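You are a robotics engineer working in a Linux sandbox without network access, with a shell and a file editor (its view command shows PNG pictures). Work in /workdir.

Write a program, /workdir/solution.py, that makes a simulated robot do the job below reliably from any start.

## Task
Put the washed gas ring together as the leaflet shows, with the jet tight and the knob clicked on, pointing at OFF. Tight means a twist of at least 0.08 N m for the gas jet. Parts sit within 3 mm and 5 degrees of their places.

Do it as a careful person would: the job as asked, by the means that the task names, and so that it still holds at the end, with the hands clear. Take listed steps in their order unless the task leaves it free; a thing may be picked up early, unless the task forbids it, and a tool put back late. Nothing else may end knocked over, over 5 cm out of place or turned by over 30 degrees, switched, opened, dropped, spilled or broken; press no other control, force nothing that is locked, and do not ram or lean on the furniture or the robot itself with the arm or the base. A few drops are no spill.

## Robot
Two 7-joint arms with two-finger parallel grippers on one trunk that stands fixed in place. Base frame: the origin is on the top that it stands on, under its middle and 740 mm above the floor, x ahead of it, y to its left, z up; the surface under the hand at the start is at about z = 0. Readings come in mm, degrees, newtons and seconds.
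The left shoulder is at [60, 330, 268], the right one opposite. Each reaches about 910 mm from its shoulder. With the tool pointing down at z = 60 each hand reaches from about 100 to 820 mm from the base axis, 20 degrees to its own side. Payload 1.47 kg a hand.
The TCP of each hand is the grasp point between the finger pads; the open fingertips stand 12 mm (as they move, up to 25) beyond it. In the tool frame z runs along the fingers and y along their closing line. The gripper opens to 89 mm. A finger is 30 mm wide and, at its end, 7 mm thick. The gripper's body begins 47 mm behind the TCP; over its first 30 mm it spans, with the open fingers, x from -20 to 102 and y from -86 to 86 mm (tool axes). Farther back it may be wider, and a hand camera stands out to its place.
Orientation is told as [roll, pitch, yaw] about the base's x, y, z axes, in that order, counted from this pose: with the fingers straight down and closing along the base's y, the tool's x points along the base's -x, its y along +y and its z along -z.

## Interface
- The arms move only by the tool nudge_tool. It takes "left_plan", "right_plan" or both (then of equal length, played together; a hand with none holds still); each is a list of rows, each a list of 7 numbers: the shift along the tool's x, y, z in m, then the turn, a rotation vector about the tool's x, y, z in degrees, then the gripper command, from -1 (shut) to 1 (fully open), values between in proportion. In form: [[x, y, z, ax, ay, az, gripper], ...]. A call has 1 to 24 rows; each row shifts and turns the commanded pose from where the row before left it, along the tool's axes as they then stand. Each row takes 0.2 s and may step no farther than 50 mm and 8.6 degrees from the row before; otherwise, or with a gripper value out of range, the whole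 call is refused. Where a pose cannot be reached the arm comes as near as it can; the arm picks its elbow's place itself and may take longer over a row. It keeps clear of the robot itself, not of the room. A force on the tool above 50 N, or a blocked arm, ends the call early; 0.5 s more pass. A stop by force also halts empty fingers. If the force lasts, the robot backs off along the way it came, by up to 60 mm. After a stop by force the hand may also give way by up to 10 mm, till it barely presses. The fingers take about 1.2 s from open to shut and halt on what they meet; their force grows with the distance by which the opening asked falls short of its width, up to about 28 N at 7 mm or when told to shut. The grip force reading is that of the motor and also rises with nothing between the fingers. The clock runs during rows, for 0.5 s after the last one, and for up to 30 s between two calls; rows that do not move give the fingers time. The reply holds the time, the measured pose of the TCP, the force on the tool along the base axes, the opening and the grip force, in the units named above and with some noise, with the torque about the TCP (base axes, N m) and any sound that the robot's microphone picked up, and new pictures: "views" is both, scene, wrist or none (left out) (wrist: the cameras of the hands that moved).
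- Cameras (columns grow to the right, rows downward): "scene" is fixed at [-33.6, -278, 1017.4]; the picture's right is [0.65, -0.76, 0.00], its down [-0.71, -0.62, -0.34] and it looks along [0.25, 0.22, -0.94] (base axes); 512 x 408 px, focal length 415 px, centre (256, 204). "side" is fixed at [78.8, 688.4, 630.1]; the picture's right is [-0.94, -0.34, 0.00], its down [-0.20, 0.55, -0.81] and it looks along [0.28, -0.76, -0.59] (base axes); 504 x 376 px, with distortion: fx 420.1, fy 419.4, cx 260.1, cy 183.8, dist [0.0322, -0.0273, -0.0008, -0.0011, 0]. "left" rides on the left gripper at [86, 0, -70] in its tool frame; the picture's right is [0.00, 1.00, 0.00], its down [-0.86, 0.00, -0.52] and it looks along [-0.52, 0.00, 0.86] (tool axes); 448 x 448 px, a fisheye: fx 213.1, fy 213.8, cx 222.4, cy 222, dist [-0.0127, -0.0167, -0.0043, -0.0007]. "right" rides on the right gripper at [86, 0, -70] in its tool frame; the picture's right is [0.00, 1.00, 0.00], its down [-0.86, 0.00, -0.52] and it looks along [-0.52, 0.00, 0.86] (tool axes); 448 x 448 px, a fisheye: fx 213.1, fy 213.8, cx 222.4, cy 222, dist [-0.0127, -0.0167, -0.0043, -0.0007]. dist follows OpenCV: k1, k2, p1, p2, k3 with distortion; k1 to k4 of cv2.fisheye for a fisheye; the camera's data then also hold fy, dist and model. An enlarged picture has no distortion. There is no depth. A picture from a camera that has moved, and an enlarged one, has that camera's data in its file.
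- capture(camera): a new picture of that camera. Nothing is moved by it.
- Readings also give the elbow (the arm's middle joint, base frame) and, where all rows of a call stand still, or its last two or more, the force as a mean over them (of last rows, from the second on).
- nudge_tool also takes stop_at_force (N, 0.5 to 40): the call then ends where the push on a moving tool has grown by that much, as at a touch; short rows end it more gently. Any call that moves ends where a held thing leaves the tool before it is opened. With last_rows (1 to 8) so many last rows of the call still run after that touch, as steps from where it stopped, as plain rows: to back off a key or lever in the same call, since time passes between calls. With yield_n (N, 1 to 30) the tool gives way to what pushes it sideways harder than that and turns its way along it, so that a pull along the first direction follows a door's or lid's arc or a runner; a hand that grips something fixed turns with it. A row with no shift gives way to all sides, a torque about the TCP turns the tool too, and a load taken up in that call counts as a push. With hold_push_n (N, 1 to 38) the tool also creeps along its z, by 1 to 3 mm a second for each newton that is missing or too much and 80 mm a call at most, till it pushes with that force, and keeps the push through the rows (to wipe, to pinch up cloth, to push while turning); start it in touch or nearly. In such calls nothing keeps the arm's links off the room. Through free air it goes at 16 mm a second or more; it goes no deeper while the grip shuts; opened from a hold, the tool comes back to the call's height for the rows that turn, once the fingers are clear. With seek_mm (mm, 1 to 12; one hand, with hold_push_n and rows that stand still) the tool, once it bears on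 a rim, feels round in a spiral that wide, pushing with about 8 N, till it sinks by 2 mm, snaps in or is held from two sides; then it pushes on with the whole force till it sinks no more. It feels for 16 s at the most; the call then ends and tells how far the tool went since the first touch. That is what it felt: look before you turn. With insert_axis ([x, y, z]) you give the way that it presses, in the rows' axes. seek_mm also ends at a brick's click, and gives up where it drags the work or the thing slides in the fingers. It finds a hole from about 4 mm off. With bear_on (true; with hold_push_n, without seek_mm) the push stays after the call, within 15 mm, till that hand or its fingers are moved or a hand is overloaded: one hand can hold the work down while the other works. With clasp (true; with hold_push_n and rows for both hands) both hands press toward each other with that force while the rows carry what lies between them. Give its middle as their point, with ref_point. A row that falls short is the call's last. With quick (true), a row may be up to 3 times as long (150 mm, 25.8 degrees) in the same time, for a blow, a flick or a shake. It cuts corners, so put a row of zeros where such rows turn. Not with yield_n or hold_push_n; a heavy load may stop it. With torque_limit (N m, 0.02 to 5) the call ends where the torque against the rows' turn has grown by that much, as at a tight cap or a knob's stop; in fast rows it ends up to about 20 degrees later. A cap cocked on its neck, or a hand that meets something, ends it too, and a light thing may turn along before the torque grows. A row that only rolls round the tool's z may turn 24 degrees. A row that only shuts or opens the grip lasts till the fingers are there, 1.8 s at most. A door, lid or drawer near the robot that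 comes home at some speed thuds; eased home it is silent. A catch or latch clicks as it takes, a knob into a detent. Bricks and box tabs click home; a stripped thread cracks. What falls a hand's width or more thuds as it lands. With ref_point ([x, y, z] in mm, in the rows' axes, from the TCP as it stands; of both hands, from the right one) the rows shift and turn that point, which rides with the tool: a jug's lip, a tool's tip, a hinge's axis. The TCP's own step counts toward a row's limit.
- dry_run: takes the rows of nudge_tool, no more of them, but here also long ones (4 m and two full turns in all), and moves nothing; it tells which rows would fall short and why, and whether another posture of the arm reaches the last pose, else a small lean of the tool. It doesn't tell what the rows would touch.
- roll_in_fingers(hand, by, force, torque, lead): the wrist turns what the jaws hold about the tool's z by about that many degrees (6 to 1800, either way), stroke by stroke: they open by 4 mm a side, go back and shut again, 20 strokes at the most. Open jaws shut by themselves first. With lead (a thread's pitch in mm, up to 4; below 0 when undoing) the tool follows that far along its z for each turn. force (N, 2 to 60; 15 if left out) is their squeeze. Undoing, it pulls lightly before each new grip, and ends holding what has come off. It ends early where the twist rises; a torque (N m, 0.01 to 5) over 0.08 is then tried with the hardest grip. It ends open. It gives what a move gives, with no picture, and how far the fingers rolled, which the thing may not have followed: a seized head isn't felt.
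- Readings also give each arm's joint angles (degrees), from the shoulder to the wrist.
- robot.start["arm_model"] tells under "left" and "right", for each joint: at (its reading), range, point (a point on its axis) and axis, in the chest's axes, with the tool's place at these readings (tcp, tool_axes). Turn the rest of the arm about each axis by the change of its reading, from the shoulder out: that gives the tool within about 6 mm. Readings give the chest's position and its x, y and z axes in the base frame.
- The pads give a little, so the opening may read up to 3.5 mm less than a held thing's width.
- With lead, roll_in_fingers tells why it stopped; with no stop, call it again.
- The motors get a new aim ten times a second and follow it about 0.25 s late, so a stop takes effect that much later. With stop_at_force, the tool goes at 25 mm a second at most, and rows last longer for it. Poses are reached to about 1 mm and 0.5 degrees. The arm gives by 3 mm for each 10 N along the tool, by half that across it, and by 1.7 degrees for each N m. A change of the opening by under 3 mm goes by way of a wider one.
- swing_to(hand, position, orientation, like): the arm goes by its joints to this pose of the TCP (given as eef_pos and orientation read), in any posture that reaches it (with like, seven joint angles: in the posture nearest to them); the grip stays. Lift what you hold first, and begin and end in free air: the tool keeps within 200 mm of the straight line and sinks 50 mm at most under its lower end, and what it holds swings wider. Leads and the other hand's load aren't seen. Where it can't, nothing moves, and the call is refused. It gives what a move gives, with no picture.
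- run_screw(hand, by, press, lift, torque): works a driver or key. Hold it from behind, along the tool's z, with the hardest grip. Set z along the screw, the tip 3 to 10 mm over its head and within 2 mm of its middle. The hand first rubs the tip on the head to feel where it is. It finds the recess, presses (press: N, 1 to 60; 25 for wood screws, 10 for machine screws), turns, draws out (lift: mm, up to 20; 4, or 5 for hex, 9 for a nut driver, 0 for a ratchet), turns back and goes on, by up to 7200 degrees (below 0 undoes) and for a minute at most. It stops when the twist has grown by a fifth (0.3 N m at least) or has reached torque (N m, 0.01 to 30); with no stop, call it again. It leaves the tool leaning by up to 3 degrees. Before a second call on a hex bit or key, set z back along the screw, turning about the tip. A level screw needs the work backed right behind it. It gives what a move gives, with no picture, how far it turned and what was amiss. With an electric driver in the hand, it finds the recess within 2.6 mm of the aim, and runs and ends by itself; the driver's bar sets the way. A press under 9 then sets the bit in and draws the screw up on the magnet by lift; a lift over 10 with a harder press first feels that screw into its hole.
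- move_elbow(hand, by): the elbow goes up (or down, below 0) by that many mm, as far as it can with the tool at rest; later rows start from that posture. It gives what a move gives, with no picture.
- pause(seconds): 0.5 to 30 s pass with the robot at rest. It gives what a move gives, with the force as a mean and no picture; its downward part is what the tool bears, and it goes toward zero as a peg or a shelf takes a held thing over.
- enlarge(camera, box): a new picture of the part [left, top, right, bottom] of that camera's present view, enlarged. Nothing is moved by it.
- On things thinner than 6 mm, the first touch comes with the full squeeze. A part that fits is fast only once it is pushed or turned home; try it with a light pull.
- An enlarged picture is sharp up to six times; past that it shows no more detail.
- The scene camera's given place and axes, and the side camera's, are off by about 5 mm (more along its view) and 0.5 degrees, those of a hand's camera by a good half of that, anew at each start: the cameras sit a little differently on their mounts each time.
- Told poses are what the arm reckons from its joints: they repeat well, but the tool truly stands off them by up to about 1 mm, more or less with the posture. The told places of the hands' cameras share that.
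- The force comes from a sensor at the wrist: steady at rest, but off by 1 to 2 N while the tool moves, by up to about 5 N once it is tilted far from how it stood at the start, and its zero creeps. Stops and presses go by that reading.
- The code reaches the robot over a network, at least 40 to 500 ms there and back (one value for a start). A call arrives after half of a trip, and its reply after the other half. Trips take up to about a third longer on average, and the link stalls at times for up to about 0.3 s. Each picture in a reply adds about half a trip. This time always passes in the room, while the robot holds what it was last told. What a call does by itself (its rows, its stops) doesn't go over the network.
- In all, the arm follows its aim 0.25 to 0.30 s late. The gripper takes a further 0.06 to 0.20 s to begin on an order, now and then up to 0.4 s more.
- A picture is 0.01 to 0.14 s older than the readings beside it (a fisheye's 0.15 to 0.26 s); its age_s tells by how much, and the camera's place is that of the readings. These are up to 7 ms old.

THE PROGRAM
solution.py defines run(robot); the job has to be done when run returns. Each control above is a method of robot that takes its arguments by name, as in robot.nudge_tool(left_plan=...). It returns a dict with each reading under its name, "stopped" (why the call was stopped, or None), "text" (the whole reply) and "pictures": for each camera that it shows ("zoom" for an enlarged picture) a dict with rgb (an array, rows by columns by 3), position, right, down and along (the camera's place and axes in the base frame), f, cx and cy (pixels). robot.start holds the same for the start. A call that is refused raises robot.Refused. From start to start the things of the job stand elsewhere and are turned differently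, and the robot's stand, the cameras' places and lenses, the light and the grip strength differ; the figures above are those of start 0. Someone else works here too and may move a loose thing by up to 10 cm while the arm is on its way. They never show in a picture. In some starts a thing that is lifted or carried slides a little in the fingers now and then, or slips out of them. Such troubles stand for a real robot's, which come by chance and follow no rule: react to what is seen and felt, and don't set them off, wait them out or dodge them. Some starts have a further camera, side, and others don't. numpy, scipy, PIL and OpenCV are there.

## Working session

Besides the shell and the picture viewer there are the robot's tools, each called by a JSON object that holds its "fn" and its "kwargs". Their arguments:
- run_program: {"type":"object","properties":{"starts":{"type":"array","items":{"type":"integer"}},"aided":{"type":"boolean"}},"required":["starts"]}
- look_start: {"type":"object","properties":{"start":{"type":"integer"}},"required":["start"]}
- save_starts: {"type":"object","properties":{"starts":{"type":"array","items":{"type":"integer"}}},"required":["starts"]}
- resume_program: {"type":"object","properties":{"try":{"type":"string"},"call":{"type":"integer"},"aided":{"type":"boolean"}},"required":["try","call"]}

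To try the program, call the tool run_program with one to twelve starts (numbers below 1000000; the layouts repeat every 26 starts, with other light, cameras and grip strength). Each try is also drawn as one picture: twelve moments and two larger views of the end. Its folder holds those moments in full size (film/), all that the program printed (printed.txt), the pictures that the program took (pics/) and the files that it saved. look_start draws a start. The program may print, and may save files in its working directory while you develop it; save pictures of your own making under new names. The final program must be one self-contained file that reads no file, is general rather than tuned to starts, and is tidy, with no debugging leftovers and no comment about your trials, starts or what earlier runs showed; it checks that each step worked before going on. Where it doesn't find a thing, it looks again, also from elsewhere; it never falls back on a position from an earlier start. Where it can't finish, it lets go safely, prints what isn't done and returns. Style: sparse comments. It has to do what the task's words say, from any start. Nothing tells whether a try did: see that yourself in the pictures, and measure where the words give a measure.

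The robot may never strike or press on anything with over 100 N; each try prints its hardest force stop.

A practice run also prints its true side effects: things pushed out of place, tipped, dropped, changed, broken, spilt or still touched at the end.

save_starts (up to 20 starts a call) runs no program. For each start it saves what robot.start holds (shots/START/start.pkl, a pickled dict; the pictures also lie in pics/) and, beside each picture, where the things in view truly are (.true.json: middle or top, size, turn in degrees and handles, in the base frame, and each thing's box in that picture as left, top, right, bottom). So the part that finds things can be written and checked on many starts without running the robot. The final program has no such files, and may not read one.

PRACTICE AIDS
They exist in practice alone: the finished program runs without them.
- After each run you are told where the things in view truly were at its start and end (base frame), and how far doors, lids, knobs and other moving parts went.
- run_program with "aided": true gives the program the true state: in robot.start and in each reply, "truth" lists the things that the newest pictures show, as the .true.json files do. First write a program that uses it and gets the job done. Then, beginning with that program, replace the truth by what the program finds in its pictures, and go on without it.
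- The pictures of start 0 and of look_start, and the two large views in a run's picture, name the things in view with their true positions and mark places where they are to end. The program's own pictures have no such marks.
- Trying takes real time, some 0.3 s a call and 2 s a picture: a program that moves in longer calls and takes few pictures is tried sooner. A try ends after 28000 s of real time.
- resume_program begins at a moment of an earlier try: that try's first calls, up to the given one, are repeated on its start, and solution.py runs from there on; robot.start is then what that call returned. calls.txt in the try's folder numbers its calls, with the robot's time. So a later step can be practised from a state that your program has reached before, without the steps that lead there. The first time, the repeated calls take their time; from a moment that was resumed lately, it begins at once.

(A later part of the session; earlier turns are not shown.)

```bash
cd /workdir && ls && wc -l src/* && cat src/e_job.py
```

```text
__pycache__
base.py
build.sh
dev.py
ev.sh
layouts.py
lg.py
m.png
m0.png
m1.png
m2.png
m3.png
mont.py
mount0.pkl
pics
runs
shots
solution.py
src
src_old1
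src_old2
src_old3
start0
t1.py
t2.py
t3.py
t4.py
t5.py
t6.py
t_cal.py
t_det.py
t_drop.py
t_fit.py
t_hold.py
t_mo.py
t_ov.py
t_pinch.py
t_prof.py
t_rum.py
t_show.py
t_spot.py
t_survey.py
t_sv.py
t_v.py
x.py
x_drop.py
z_debug.py
  166 src/a_geometry.py
  124 src/b_shapes.py
  341 src/c_vision.py
  266 src/d_arm.py
  685 src/e_job.py
 1582 total


# ---------------------------------------------------------------- grips

# The fingers close along y on `width`, and open by `gap` on each side. A grip with a y takes a round part by its wall.
Grip = namedtuple("Grip", "x y z width gap roll turns")
ROUND = range(0, 360, 15)
GRIPS = {  # for fitting a part; z is the height of the fingertips
    DISH: Grip(0, 63.1, 7, 6, 7, -16, ROUND),
    JET: Grip(0, 0, 3, 17.6, 8, 0, ROUND),
    TUBE: Grip(0, 0, 8, 28, 8, 0, ROUND),
    HEAD: Grip(0, 0, 14.5, 40, 3.5, 0, ROUND),
    RING: Grip(0, 43.9, 7, 16, 6, 0, ROUND),
    COVER: Grip(0, 42.7, 4.5, 22.6, 5, 0, ROUND),
    CROWN: Grip(0, 0, 10.5, 50, 6, 0, ROUND),
    CAP: Grip(0, 0, 6.5, 54, 6, 0, ROUND),
    SUPPORT: Grip(8, 0, 50, 10, 8, 0, (0, 180)),
    KNOB: Grip(0, 0, 13.5, 11.6, 8, 0, (0, 180)),
}
PINCHES = {  # for moving a part, however it lies; z is the height of the middle of the touch
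    DISH: [Grip(0, 64.9, 13, 6, 7, -16, ROUND)],
    JET: [Grip(0, 0, z, 17.6, 6, 0, ROUND) for z in (7.5, 11)],
    TUBE: [Grip(0, 0, z, 28, 6, 0, ROUND) for z in (13, 22)],
    HEAD: [Grip(0, 0, z, 40, 3.5, 0, ROUND) for z in (19.5, 3)],
    RING: [Grip(0, 44.5, 6, 15, 6, 0, ROUND)],
    COVER: [Grip(0, 43.5, 8.5, 21.5, 6, 0, ROUND)],
    CROWN: [Grip(0, 0, 8, 50, 5, 0, ROUND)],
    CAP: [Grip(0, 0, 10.4, 54, 5, 0, ROUND)],
    KNOB: [Grip(0, 0, 5.3, 36, 5, 0, ROUND), Grip(0, 0, 19.5, 11.6, 6, 0, (0, 180))],
    SUPPORT: [Grip(23, 0, 66, 62, 5, 0, (90, 270)), Grip(0, 0, 35, 70, 5, 90, (0, 180)),
              *[Grip(0, 0, z, 16, 5, 0, (90, 270)) for z in (14, 36)],
              *[Grip(x, 0, z, 10, 6, 0, (0, 180)) for x, z in ((8, 60), (0, 25), (35, 65))]],
}
LEANS = [(0, 0), (15, 0), (15, 8), (25, 0), (35, 0), (45, 0), (52, 1.5), (58, 3.5)]
# From a tilt up to this, a part that is let go falls upright.
RIGHTS_ITSELF = {DISH: 60, JET: 25, TUBE: 20, HEAD: 75, RING: 75, COVER: 75, CROWN: 55, CAP: 75, KNOB: 45, SUPPORT: 3}


def grip_frames(grip):
    for yaw, flip in product(grip.turns, (0, 180) if grip.y else (0,)):
        yield shift(grip.x) @ turn(z=yaw) @ shift(0, grip.y, grip.z) @ turn(x=grip.roll) @ turn(z=flip)


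def fingers(grip, lean=0.0, back=0.0):
    """The tool's pose in a frame whose floor the lowest corner of the fingertips touches."""
    corner = 15.5 * np.sin(np.radians(abs(lean)))
    tips = shift(np.sign(lean) * (back - corner), 0, corner) @ turn(y=lean)
    return tips @ shift(z=tip_depth(grip.width)) @ DOWN


def opening(grip):
    return grip.width + 2 * grip.gap


def drawn_back(tool, by):
    """The tool raised as steeply as it can be with its pads staying in their planes."""
    way = np.array([0, 0, 1]) - tool[2, 1] * tool[:3, 1]
    return shift(*by * way / np.linalg.norm(way)) @ tool


def insertable(grasp):
    """Whether a support that is held like this can be stood in a socket."""
    return lowest(hand_shape(20, True), grasp) > 21 and tilt(grasp @ DOWN) < 50


def laid_down(part, grip, grasp):
    """The pose on the table, as near to upright as the hand allows, of a part that is held like this."""
    axis = np.r_[grasp[:2, 1], 0] / (np.linalg.norm(grasp[:2, 1]) + 1e-9)
    if part is SUPPORT:
        poses = [turn(x=90), turn(x=-90)]
    else:
        angles = [*range(0, RIGHTS_ITSELF[part] + 1, 5), *([90] if part in (JET, TUBE, CROWN, KNOB) else []), 180]
        poses = [turn(*axis * angle * side) for angle in angles for side in (1, -1)]
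    for pose in poses:
        pose = shift(z=-lowest(part, pose)) @ pose
        if tilt(pose @ grasp @ DOWN) < 72:
            gap = max(2 - lowest(hand_shape(opening(grip), True), pose @ grasp), 0)
            if gap < 4 + tilt(pose) / 10:
                return shift(z=gap) @ pose
    return None


def pinches(part, pose, outward):
    """(cost, grip, grasp) for the ways to take a part as it lies; those that let it be stood upright are cheapest."""
    up = np.r_[0.05 * outward[:2] / np.linalg.norm(outward[:2]), 1] @ pose[:3, :3]
    for grip in PINCHES[part]:
        for frame in grip_frames(grip):
            frame = turn(z=bearing(up)) @ frame if grip.turns is ROUND else frame
            x, slope, z = (pose @ frame)[2, :3]
            frame = frame @ turn(y=np.degrees(np.arctan2(x, z)))
            for depth, (lean, back), side in product((2.5, 4, 5.5, 7, 9), LEANS, (1, -1)) if abs(slope) < 0.8 else ():
                grasp = frame @ shift(z=-depth) @ fingers(grip, side * lean, back)
                if lowest(hand_shape(opening(grip), True), pose @ grasp) < 0.8 or (lean, side) == (0, -1):
                    continue
                cost = (tilt(pose @ grasp @ DOWN) / 26) ** 2 + (6 / depth) ** 2 + 4 * abs(slope)
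                if part is SUPPORT and insertable(grasp):
                    yield cost + (tilt(grasp @ DOWN) / 26) ** 2, grip, grasp
                elif (end := laid_down(part, grip, grasp)) is not None:
                    share = tilt(end) / RIGHTS_ITSELF[part]
                    cost += (tilt(end @ grasp @ DOWN) / 30) ** 2 + lowest(part, end) / 3
                    yield cost + (5 * share if share < 1.01 else 20 + tilt(end) / 8), grip, grasp


# ---------------------------------------------------------------- the job

# A part goes `depth` deep into its seat, is pressed on towards `beyond` past it, and is let go `short` of it.
Step = namedtuple("Step", "part seat depth short beyond", defaults=(0, 5))
LEAFLET = [
    Step(DISH, shift(z=58), 6),
    Step(JET, shift(z=64), 10, short=4),
    Step(TUBE, shift(z=64), 19),
    Step(HEAD, shift(z=74), 20),
    Step(RING, shift(z=87), 6),
    Step(COVER, shift(z=94.5), 5),
    Step(CROWN, shift(z=92), 6, short=3.8, beyond=-3.8),  # any lower, the opening fingers would lift the cover
    Step(CAP, shift(z=102), 6),
    *[Step(SUPPORT, socket @ SAG, 19) for socket in SOCKETS],
    Step(KNOB, SPINDLE @ shift(z=2), 12),
]
FLAT = (2, 2, 0.01, 0.01, 0.01, 2)
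COLUMN = np.concatenate([Shape("column").circle(30, z).points / (30, 30, 1) for z in range(10, 340, 15)])
ARM_BASE = COLUMN * np.where(COLUMN[:, 2:] < 45, (84, 84, 1), (65, 65, 1))


def square(centre, half, z=0.0):
    return grid([-half, -half, z], [half, half, z], 2 * half) + (*centre[:2], 0)


def alike(a, b, within):
    return np.abs(untwist(inverse(a) @ b)).max() < within


class Thing:
    """A part and where it is; it moves with its parent, which is another thing or an arm."""

    def __init__(self, part, local=None, parent=None):
        self.part, self.local, self.parent = part, local, parent
        self.lost, self.fallen, self.grip = parent is None, False, None

    @property
    def pose(self):
        if self.parent is None:
            return self.local
        return None if self.parent.pose is None else self.parent.pose @ self.local

    def put(self, pose, parent=None):
        self.local, self.parent = pose if parent is None else inverse(parent.pose) @ pose, parent
        self.lost = False

    def drop(self):
        """From now on it may lie anywhere and any way up."""
        self.put(self.pose)
        self.lost = self.fallen = True

    @property
    def points(self):
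        return carry(self.pose, self.part.hull)

    @property
    def middle(self):
        return carry(self.pose, self.part.middle)


class Job:
    def __init__(self, robot):
        readings = dict(robot.start)
        self.robot = robot
        self.arms = [Arm(robot, side, readings) for side in ("right", "left")]
        self.body, self.holder = Thing(BODY), Thing(HOLDER)
        self.things = [self.body, self.holder, *[Thing(SUPPORT, slot @ SAG, self.holder) for slot in SLOTS]]
        self.things += [Thing(step.part) for step in LEAFLET if step.part is not SUPPORT]
        self.done, self.bare, self.shunned = [], [], []
        self.scene_fix = np.eye(4)

    # -------- the room

    def others(self, thing):
        return [other for other in self.things if other is not thing and other.pose is not None]

    def known(self, thing):
        """(shape, pose) pairs of all that stands on the table but this thing."""
        return [(other.part, other.pose) for other in self.others(thing)] + [(STAND, self.body.pose)]

    def terrain(self, thing):
        return np.concatenate([carry(pose, shape.hull) for shape, pose in self.known(thing)])

    def obstacles(self, thing):
        bases = [ARM_BASE + (*arm.shoulder[:2], 0) for arm in self.arms]
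        return np.concatenate([self.terrain(thing), *bases, COLUMN * (30, 30, 1)])

    def is_free(self, thing, pose):
        """Whether the thing could stand there: ahead of the robot's post, off the gas ring and in no other thing."""
        x, y = (inverse(self.body.pose) @ pose)[:2, 3]
        return pose[0, 3] > -20 and not (-142 < x < 98 and abs(y) < 102) and self.could_rest(thing, pose)

    def could_rest(self, thing, pose, gap=4):
        """Whether the thing would lie on something, or within the gap of it, and in nothing."""
        def sunk(z):
            points = carry(shift(z=z) @ pose, thing.part.hull)
            inside = [other.part.solid(carry(inverse(other.pose), points)) for other in self.others(thing)]
            return np.any([points[:, 2] < 0, *inside], 0).mean()

        return sunk(2.5) < 0.08 and any(sunk(-z) > 0 for z in range(0, gap + 1, 2))

    def height(self):
        """The TCP's height at which the hand and its load pass over everything."""
        top, hang = 85, 35
        for thing in self.others(None):
            if thing.parent is self.arm:
                hang = max(hang, self.arm.pose[2, 3] - thing.points[:, 2].min())
            else:
                top = max(top, thing.points[:, 2].max())
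        return top + hang + 15

    def bring(self, thing, goal):
        """Carries the held thing low, so that it doesn't fall far if it slips."""
        arm = self.arm
        way = arm.low_route(goal, carry(thing.local, thing.part.hull), self.terrain(thing))
        arm.travel(goal, self.height(), way if arm.can_follow(way) else None)

    def choose(self, options, points):
        """The answer of the cheapest (cost, tool, opening, answer) that is clear of the points and in reach."""
        arm, roomy, refused = self.arm, [], []
        options = [(cost + arm.effort(tool), tool, *rest) for cost, tool, *rest in options]
        for cost, tool, width, answer in sorted(options, key=lambda option: option[0]):
            if np.isfinite(cost) and len(roomy) < 150:
                hand = hand_shape(width, True)
                room = clearance(hand, [drawn_back(tool, by) for by in (0, 12, 30, 60)], points)
                if room > 0.2 and lowest(hand, tool) > 0.5:
                    roomy.append((cost + 8 / room + 3 * sum(alike(tool, bad, 20) for bad in self.shunned), tool, answer))
        for _, tool, answer in sorted(roomy, key=lambda option: option[0]):
            if len(refused) < 25 and not any(alike(tool, bad, 6) for bad in refused):
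                if arm.can_follow([*arm.route(drawn_back(tool, 55), self.height()), tool]):
                    return answer
                refused.append(tool)
        return None

    # -------- looking

    def view(self, thing, margin):
        points = thing.points
        view = self.arm.look(np.concatenate([points + offset for offset in square((0, 0), margin)]))
        view.hiding += [(other.part, other.pose) for other in self.others(thing) if apart(other.pose, thing.pose) < 220]
        return view

    def scene_views(self):
        for arm in self.arms:
            arm.park()
        whole = View(self.robot.capture(camera="scene")["pictures"]["scene"])
        if self.body.pose is None:
            return [(whole, (400, 0), 500)]
        whole.pose, views = self.scene_fix @ whole.pose, []
        for centre in grid([-250, -265], [40, 265], 300) + self.body.pose[:2, 3]:
            views.append((View(enlarged(self.robot, "scene", whole, square(centre, 190)), whole.pose), centre, 230))
        return views

    def hand_views(self, centre, count=1, half=150, z=0.0):
        """Views of what lies round the centre from a hand's camera, each from another side."""
        views = []
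        for arm in self.arms:
            aims = [(back / 60, shift(*centre[:2], 250) @ turn(z=yaw) @ shift(-back) @ DOWN)
                    for yaw in range(0, 360, 30) for back in (30, 80, 130, 180)]
            aims = [(cost + arm.effort(aim), aim) for cost, aim in aims
                    if np.hypot(*aim[:2, 3]) > 170 and arm.polar(aim)[0] > 200 and 40 < aim[0, 3] < 560]
            for cost, aim in sorted(aims, key=lambda item: item[0]):
                if np.isfinite(cost) and all(apart(aim @ arm.lens, view.pose) > 140 for view in views):
                    if arm is not self.arm or arm.parked:
                        self.use(arm)
                    with suppress(OutOfReach):
                        if arm.can_follow(arm.route(aim, 250)):
                            arm.asked = FULL_OPENING
                            arm.travel(aim, 250)
                            views.append(arm.look(square(centre, half, z)))
                if len(views) == count:
                    return views
            if len(views) > 1:
                break
        return views

    def places(self, near):
        """Places to look from that cover the bench, the nearest first."""
        middle = (400, -100) if self.body.pose is None else self.body.pose[:2, 3]
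        return sorted(grid([-300, -330], [60, 330], 220) + middle, key=lambda place: np.linalg.norm(place - near[:2]))

    def recognise(self, thing, views):
        """Takes the best sighting on the table as the thing's place."""
        part, sure = thing.part, 0.42 if thing is self.body else 0.5
        if thing is self.holder:
            part, sure = make_holder([other.local for other in self.things if other.parent is thing]), 0.36
        fits = [found for view, centre, radius in views for found in spot(view, part, centre, radius)]
        for pose, score, *_ in sorted(fits, key=lambda found: -found.score):
            if score > sure and (thing is self.body or self.is_free(thing, pose)):
                thing.put(pose)
                return True
        return False

    def search(self, things):
        """Looks for upright things where they were, from the scene camera, and then from place to place."""
        were = [thing.pose[:2, 3] for thing in things if thing.pose is not None]
        for place in [*were, None, *self.places(self.arms[0].shoulder)]:
< truncated lines 357-440 >
...              fits.append(fit([view], thing.part, pose @ inverse(level(thing.pose)) @ thing.pose, FLAT, 3))
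        found = max(fits, key=lambda found: found.score)
        if found.score < (0.3 if thing.fallen else 0.4):
            (thing.parent or thing).lost = True
            raise Trouble(f"the {thing.part.name} is not where it was")
        thing.put(found.pose, thing.parent)

    def holds(self, thing):
        return thing.parent is self.arm and self.arm.width > max(thing.grip.width - 5, 2)

    def inspect_load(self, thing):
        """Measures how the thing sits in the fingers, where it may have slid or swung; False if it can't."""
        if not self.holds(thing):
            raise Trouble(f"the {thing.part.name} has slipped out of the fingers")
        view, tool, freedom = self.view(thing, 10), self.arm.pose, (2, 2, 1, 2, 2, 2)
        found = fit([view], thing.part, thing.pose, freedom, 4)
        if found.score < 0.55:
            pads = tool @ shift(z=tip_depth(thing.grip.width) - 4)
            for drop, swing in product((0, 3, 6, 10, 14), (0, -7, 7, -15, 15, -25, 25)):
                start = pads @ turn(y=swing) @ inverse(pads) @ shift(z=-drop) @ thing.pose
                other = fit([view], thing.part, start, freedom, 3)
                found = other if other.score > found.score + 0.02 else found
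        if found.score > 0.36:
            thing.put(found.pose, self.arm)
        return found.score > 0.36

    def fits_seat(self, part, pose, step):
        off = inverse(self.body.pose @ step.seat) @ pose
        low = off[2, 3] < (1.6 if part in (JET, KNOB) else 2.8)
        straight = tilt(off) < 4 and (not part.spin or abs(bearing(off[:2, 0])) < 4.5)
        return low and straight and np.hypot(*off[:2, 3]) < 2.8

    def is_seated(self, thing, step):
        part, seat = thing.part, self.body.pose @ step.seat
        thing.put(seat if part.spin else seat @ turn(z=bearing(thing.pose[:2, 0])), self.body)
        view = self.view(thing, 10)
        found = fit([view], part, thing.pose, (1, 1, 2, 2, 2, 3), 4)
        marked = part is not KNOB or alike(turned_to_mark(view, found.pose), found.pose, 15)
        return found.score > 0.4 and marked and self.fits_seat(part, found.pose, step)

    # -------- handling

    def take(self, thing, ways, points):
        """Picks the thing up in one of the (cost, grip, grasp) ways, clear of the points; False if this arm can't."""
        arm = self.arm
        for _ in range(3):
            was = thing.pose
            own = thing.points if thing.fallen else np.zeros((0, 3))
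            way = self.choose([(cost, was @ grasp, opening(grip), (grip, grasp)) for cost, grip, grasp in ways],
                              np.r_[points, own])
            if way is None:
                return False
            thing.grip, grasp = way
            arm.asked = opening(thing.grip)
            arm.travel(drawn_back(was @ grasp, 55), self.height())
            self.sight(thing, 20)
            if alike(was, thing.pose, 6) and arm.can_follow([thing.pose @ grasp]):
                break
        else:
            return False
        clear = min(thing.points[:, 2].max() - lowest(hand_shape(arm.asked), thing.pose @ grasp) + 5, 40)
        arm.follow([drawn_back(thing.pose @ grasp, by) for by in (55, clear)])
        self.sight(thing)
        self.shunned.append(thing.pose @ grasp)
        arm.follow([drawn_back(thing.pose @ grasp, clear)])
        if arm.feel(thing.pose @ grasp, 8, 2.5):
            raise Trouble(f"the fingers met something over the {thing.part.name}")
        arm.grip(0)
        if not max(thing.grip.width - 5, 2) < arm.width < thing.grip.width + 2.5:
            raise Trouble(f"the fingers missed the {thing.part.name}")
        if thing.parent is None and not thing.fallen:
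            self.bare.append(thing.pose)
        lift = 30 if thing.parent is self.holder else 10
        thing.put(thing.pose, arm)
        arm.follow([shift(z=lift) @ arm.aim], 10)
        if not self.inspect_load(thing):
            raise Trouble(f"the {thing.part.name} sits badly in the fingers")
        self.shunned.pop()
        return True

    def release(self, thing, parent):
        arm = self.arm
        arm.grip(thing.grip.width + min(2 * thing.grip.gap, 7))
        thing.put(thing.pose, parent)
        thing.fallen = False
        away = arm.aim @ shift(z=-70) if 30 < tilt(thing.pose) < 80 else shift(z=40) @ arm.aim
        arm.play(arm.rows([away], 15))

    def insert(self, thing, parent, seats, depth, short=0, beyond=5):
        """Lowers the held thing into one of the parent's (cost, seat) pairs."""
        arm = self.arm

        def goal(seat, above):
            return shift(z=above) @ parent.pose @ seat @ inverse(thing.local)

        def stuck():
            return thing.pose[2, 3] > (parent.pose @ seat)[2, 3] + short + 1.5

        options = [(cost, goal(seat, short + 3), thing.grip.width + 6, seat) for cost, seat in seats]
        seat = self.choose(options, self.obstacles(thing))
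        if seat is None:
            raise OutOfReach(f"the arm cannot bring the {thing.part.name} to its place")
        self.bring(thing, goal(seat, depth + 12))
        for _ in range(3):
            self.sight(parent)
            if not self.inspect_load(thing):
                break
            arm.follow([goal(seat, depth + 12)])
            if not arm.feel(goal(seat, depth + 3), 8):
                arm.feel(goal(seat, -beyond), 8, 1.0)
            if stuck() and self.inspect_load(thing) and stuck():
                arm.push(12, seek_mm=3)
                if beyond < 0:
                    arm.rise(max(goal(seat, short)[2, 3] - arm.aim[2, 3], 0))
            if not self.holds(thing):
                break
            if not stuck() or self.inspect_load(thing) and not stuck():
                return
            arm.follow([shift(z=goal(seat, depth + 12)[2, 3] - arm.aim[2, 3]) @ arm.aim], 10)
        raise Trouble(f"the {thing.part.name} does not go into its place")

    def tighten(self, thing):
        """Screws down the jet that stands on the stud; a grip that is high or askew is first taken anew."""
        arm, grip = self.arm, GRIPS[JET]
        thing.put(self.body.pose @ shift(z=66), self.body)
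        for _ in range(4):
            place = arm.polar(thing.pose @ shift(z=grip.z) @ fingers(grip))
            goal = arm.unpolar([*place[:3], arm.polar(arm.pose)[3], 0, 0])
            if not alike(arm.pose, goal, 3.5) or arm.width < 5:
                arm.grip(opening(grip))
                arm.travel(goal, self.height())
            stopped = arm.note(self.robot.roll_in_fingers(hand=arm.side, by=1800, force=15, torque=0.15, lead=1.0))
            if stopped and "torque" in stopped:
                return
        raise Trouble("the gas jet does not tighten")

    def click_on(self):
        if not self.arm.heard:
            self.arm.push(25)

    def finish(self, thing, step):
        """Makes a thing fast that is in its seat, lets go of it and checks it."""
        if thing.part is JET:
            self.tighten(thing)
        if thing.part is KNOB:
            self.click_on()
        self.release(thing, self.body)
        if not self.is_seated(thing, step):
            raise Trouble(f"the {thing.part.name} does not sit right")

    def free_spots(self, thing, margin):
        """(cost, pose) pairs of bare spots on the table where the main hand can take the thing from above."""
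        tree, spots = cKDTree(self.obstacles(thing)[:, :2]), []
        known = [shift(*pose[:2, 3]) for pose in self.bare]
        for k, pose in enumerate(known + [self.body.pose @ shift(*p) for p in grid([-270, -280], [40, 280], 20)]):
            room = tree.query(pose[:2, 3])[0] - thing.part.size
            if room > 15 and 270 < self.arms[0].polar(pose)[0] < 600 and np.hypot(*pose[:2, 3]) > 220:
                cost = apart(pose, thing.pose) / 300 + margin / min(room, 70) + (k >= len(known))
                spots.append((cost, shift(*pose[:2, 3])))
        picked = []
        for cost, pose in sorted(spots, key=lambda spot: spot[0]):
            if len(picked) < 8 and all(apart(pose, other) > 50 for _, other in picked):
                picked.append((cost, pose))
        return picked

    def hindrance(self, pose, points):
        """What it would cost the main hand to take a lying thing, leaning towards its top."""
        tool = shift(*pose[:2, 3], 15) @ turn(z=bearing(-pose[:2, 2])) @ turn(y=-55) @ shift(z=20) @ DOWN
        return min(self.arms[0].strain(tool), 10) + 10 * (clearance(hand_shape(60, True), [tool], points) < 5)

    def set_down(self, thing):
        """Puts the held thing, upright if the grip allows, where the main hand can take it from above."""
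        arm, part, grasp = self.arm, thing.part, inverse(thing.local)
        if part is SUPPORT and insertable(grasp):
            taken = [other.local for other in self.things if other.parent is self.holder]
            seats = [(yaw / 180 - self.arms[0].polar(self.holder.pose @ slot)[0] / 25, slot @ turn(z=yaw) @ SAG)
                     for slot, yaw in product(SLOTS, (0, 180)) if all(apart(slot, other) > 20 for other in taken)]
            with suppress(OutOfReach):
                self.insert(thing, self.holder, seats, 20)
                return self.release(thing, self.holder)
        rest, points, options = laid_down(part, thing.grip, grasp), self.obstacles(thing), []
        if rest is None:
            rest = shift(z=-min(lowest(part, thing.pose), lowest(hand_shape(arm.width), arm.pose) - 2)) @ thing.pose
        rest = shift(*-carry(rest, part.middle)[:2]) @ rest
        lying = RIGHTS_ITSELF[part] + 1 < tilt(rest) < 120
        for (cost, place), yaw in product(self.free_spots(thing, 60 + 3 * tilt(rest)), range(0, 360, 20)):
            pose = place @ turn(z=yaw) @ rest
            cost += abs(wrap(arm.polar(pose @ grasp)[3] - arm.wound)) / 200
            cost += self.hindrance(pose, points) if lying else 0
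            options.append((cost, pose @ grasp, thing.grip.width + 7, pose))
        pose = self.choose(options, points)
        if pose is not None:
            self.bring(thing, shift(z=10) @ pose @ grasp)
        self.lower(thing, self.inspect_load(thing))

    def lower(self, thing, seen=False):
        """Lets the held thing down onto what lies under it."""
        arm = self.arm
        hand = hand_shape(thing.grip.width + 7, True)
        above = min(lowest(thing.part, thing.pose) + 4, lowest(hand, arm.pose) - 1)
        arm.feel(shift(z=-above) @ arm.aim, 5, 1.0 if above < 20 else 2.0)
        self.release(thing, None)
        if seen and tilt(thing.pose) < 6 and thing.pose[2, 3] < 3:
            thing.put(level(thing.pose, 0))
        else:
            thing.drop()

    def bring_out(self, thing):
        """Moves a thing that the main hand can't take for fitting, with another grip or with the other hand."""
        for arm in self.arms:
            self.use(arm)
            if self.take(thing, list(pinches(thing.part, thing.pose, thing.middle - arm.shoulder)), self.obstacles(thing)):
                return self.set_down(thing)
        raise Trouble(f"cannot reach the {thing.part.name}")

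    def back_off(self, thing, again):
        """Clears the hand after a trouble, unless it holds the thing."""
        arm = self.arm
        if not self.holds(thing):
            if again or thing.parent in (arm, self.body):
                thing.drop()
            (thing.parent or thing).lost = True
            if thing.grip and arm.width < opening(thing.grip) - 1:
                arm.grip(max(arm.width + 6, opening(thing.grip)))
        arm.play(arm.rows([drawn_back(arm.aim, 30)], 15))
        arm.raise_elbow()

    def fitting_ways(self, thing, step):
        """(cost, grip, grasp) for the ways to take the thing for its seat."""
        grip, seat, ways = GRIPS[step.part], self.body.pose @ step.seat, []
        for k, frame in enumerate(grip_frames(grip)):
            grasp = frame @ fingers(grip)
            cost = self.arms[0].strain(seat @ grasp) + 3.5 * k * (step.part is SUPPORT) if step.part.spin else 0
            if tilt(thing.pose) < 40:
                ways.append((cost + tilt(thing.pose @ grasp @ DOWN) / 10, grip, grasp))
        return ways

    def attempt(self, thing, step):
        """Fits the thing, or brings it one move nearer to that; tells whether it is fitted."""
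        if self.holds(thing):
            self.set_down(thing)
        self.search([other for other in self.things if other.lost and not other.fallen])
        if thing.lost:
            self.trace(thing)
        self.use(self.arms[0])
        if thing.part is JET and np.linalg.norm(thing.pose[:3, 3] - carry(self.body.pose, (0, 0, 66))) < 4:
            self.finish(thing, step)
        elif thing.part is not KNOB and self.fits_seat(thing.part, thing.pose, step):
            thing.put(thing.pose, self.body)
        elif self.take(thing, self.fitting_ways(thing, step), self.obstacles(thing)):
            self.arm.heard.clear()
            seats = [(0, step.seat @ turn(z=yaw)) for yaw in ((0,) if thing.part.spin else ROUND)]
            self.insert(thing, self.body, seats, *step[2:])
            self.finish(thing, step)
        else:
            self.bring_out(thing)
        return thing.parent is self.body

    def fit_part(self, step):
        spare = [thing for thing in self.things if thing.part is step.part and thing not in self.done]
        thing, troubles = max(spare, key=lambda thing: self.arms[0].polar(thing.pose)[0]), []
        if thing.parent is self.holder and len(spare) == len(SLOTS):
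            self.holder.lost = True
        for _ in range(15):
            try:
                if self.attempt(thing, step):
                    return self.done.append(thing)
            except Trouble as trouble:
                self.back_off(thing, str(trouble) in troubles)
                troubles.append(str(trouble))
        raise Hopeless(troubles[-1] if troubles else f"cannot stand the {step.part.name} upright")

    def work(self):
        self.search([self.body])
        self.arms.sort(key=lambda arm: np.linalg.norm(arm.shoulder[:2] - self.body.pose[:2, 3]))
        self.use(self.arms[0])
        self.search([thing for thing in self.things if thing.lost])
        for step in LEAFLET:
            self.fit_part(step)

    def leave(self):
        for thing in self.things:
            if self.holds(thing):
                try:
                    self.set_down(thing)
                except Trouble:
                    self.lower(thing)
        for arm in self.arms:
            with suppress(Trouble):
                arm.park()


def run(robot):
    job = Job(robot)
    try:
        job.work()
    except (Trouble, Hopeless, robot.Refused) as trouble:
        print(f"Stopped: {trouble}. Not fitted:", ", ".join(step.part.name for step in LEAFLET[len(job.done):]))
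    else:
        print("The gas ring is together.")
    job.leave()
```

```bash
cd /workdir && sed -n 285,385p src/e_job.py
```

```text
    def recognise(self, thing, views):
        """Takes the best sighting on the table as the thing's place."""
        part, sure = thing.part, 0.42 if thing is self.body else 0.5
        if thing is self.holder:
            part, sure = make_holder([other.local for other in self.things if other.parent is thing]), 0.36
        fits = [found for view, centre, radius in views for found in spot(view, part, centre, radius)]
        for pose, score, *_ in sorted(fits, key=lambda found: -found.score):
            if score > sure and (thing is self.body or self.is_free(thing, pose)):
                thing.put(pose)
                return True
        return False

    def search(self, things):
        """Looks for upright things where they were, from the scene camera, and then from place to place."""
        were = [thing.pose[:2, 3] for thing in things if thing.pose is not None]
        for place in [*were, None, *self.places(self.arms[0].shoulder)]:
            if not things:
                return
            views = self.scene_views() if place is None else [(view, place, 200) for view in self.hand_views(place)]
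            things = [thing for thing in things if not self.recognise(thing, views)]
        if things:
            raise Trouble("cannot find the " + " or the ".join(thing.part.name for thing in things))

    def survey(self, thing, centre, radius):
        """Views of a place from three sides, and the (evidence, pose) pairs for the thing lying there."""
        views = self.hand_views(centre, 3, min(radius + thing.part.size, 150), centre[2])
        for view in views:
            view.hiding += self.known(thing)
        return views, rummage(views, thing.part, centre, radius, self.terrain(thing)) if len(views) > 1 else []

    def make_out(self, thing, likely):
        """Takes a close look for a fallen thing near a pose, and notes its own pose if it is there."""
        views, found = self.survey(thing, carry(likely, thing.part.middle), 30)
        for pose in settle(views, thing.part, [pose for _, pose in found[:5]] + [likely]) if found else ():
            if self.could_rest(thing, pose):
                thing.fallen = tilt(pose) > 3 or pose[2, 3] > 2
                thing.put(pose if thing.fallen else level(pose, 0))
                return True
        return False

    def trace(self, thing):
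        """Finds a fallen thing: where it was, round about, and then all over the bench."""
        last, tried = thing.pose, []

        def found_at(pose):
            middle = carry(pose, thing.part.middle)
            if any(np.linalg.norm(middle - old) < 25 for old in tried):
                return False
            tried.append(middle)
            return self.make_out(thing, pose)

        if self.could_rest(thing, last, 15) and found_at(last):
            return
        for place in [thing.middle[:2], *self.places(thing.middle)]:
            likely = [pose for evidence, pose in self.survey(thing, np.r_[place, 0], 200)[1][:4] if evidence > 2.8]
            if any(map(found_at, [*likely[:2], last, *likely[2:]])):
                return
        raise Hopeless(f"cannot find the {thing.part.name}")

    def use(self, arm):
        """Gives the bench to this arm; the first time, its camera is calibrated on the body."""
        for other in self.arms:
            if other is not arm:
                other.park()
        self.arm = arm
        arm.raise_elbow()
        if not arm.calibrated and not self.body.lost:
            self.calibrate()

    def calibrate(self):
        arm, views = self.arm, []
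        arm.asked = FULL_OPENING
        for k, wrist in enumerate((50, 115, 180, 245, 310)[::1 if arm.wound < 180 else -1]):
            place = arm.polar(self.body.pose @ shift(-20, 45 * (-1) ** k, max(170, self.height())))
            arm.travel(arm.unpolar([min(place[0], 620), *place[1:3], wrist, 0, 0]), place[2])
            views.append(arm.look(carry(self.body.pose, square((-20, 0), 100, 58))))
            views[-1].hiding += [(other.part, other.pose) for other in self.done]
        rough = [pose for _, pose in find(views[0], BODY, self.body.pose[:2, 3], 80, most=2)]
        starts = [pose @ shift(z=z) @ turn(z=a) for pose, z, a in product(rough, range(-12, 13, 4), range(-2, 3))]
        fits = [fit(views[:1], BODY, pose, (4, 4, 3, 0.5, 0.5, 1), 8) for pose in starts]
        first = max(fits, key=lambda found: found.score, default=Fit(self.body.pose, 0, 0, []))
        fits = [fit([view], BODY, level(first.pose), (5, 5, 2, 0.5, 0.5, 1), 14) for view in views]
        fits = [found for found in fits if found.score > max(0.45, 0.8 * first.score)]
        if len(fits) < 3:
            raise Trouble("cannot make out the gas ring's body")
        correction, pose = calibrate(fits, level(first.pose, 0))
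        arm.lens, arm.calibrated = arm.lens @ correction, True
        self.scene_fix = shift(*(pose - self.body.pose)[:2, 3]) @ self.scene_fix
        self.body.put(pose)
        arm.raise_elbow()

    def sight(self, thing, doubt=5):
        """Refines the place of a thing that is under the hand."""
        view = self.view(thing, doubt + 3)
        fits = [fit([view], thing.part, thing.pose, (0.7, 0.7, 0.7, 1, 1, 1) if thing.fallen else FLAT, 5)]
        if doubt > 5 and not thing.fallen:
            turns = bearing(thing.pose[:2, 0]) + (np.arange(-6, 7, 3) if len(thing.part.turns) > 1 else np.zeros(1))
            for _, pose in find(view, thing.part, thing.pose[:2, 3], doubt, thing.pose[2, 3], turns, 1):
                pose = turned_to_mark(view, pose) if thing.part is KNOB else pose
                fits.append(fit([view], thing.part, pose @ inverse(level(thing.pose)) @ thing.pose, FLAT, 3))
```

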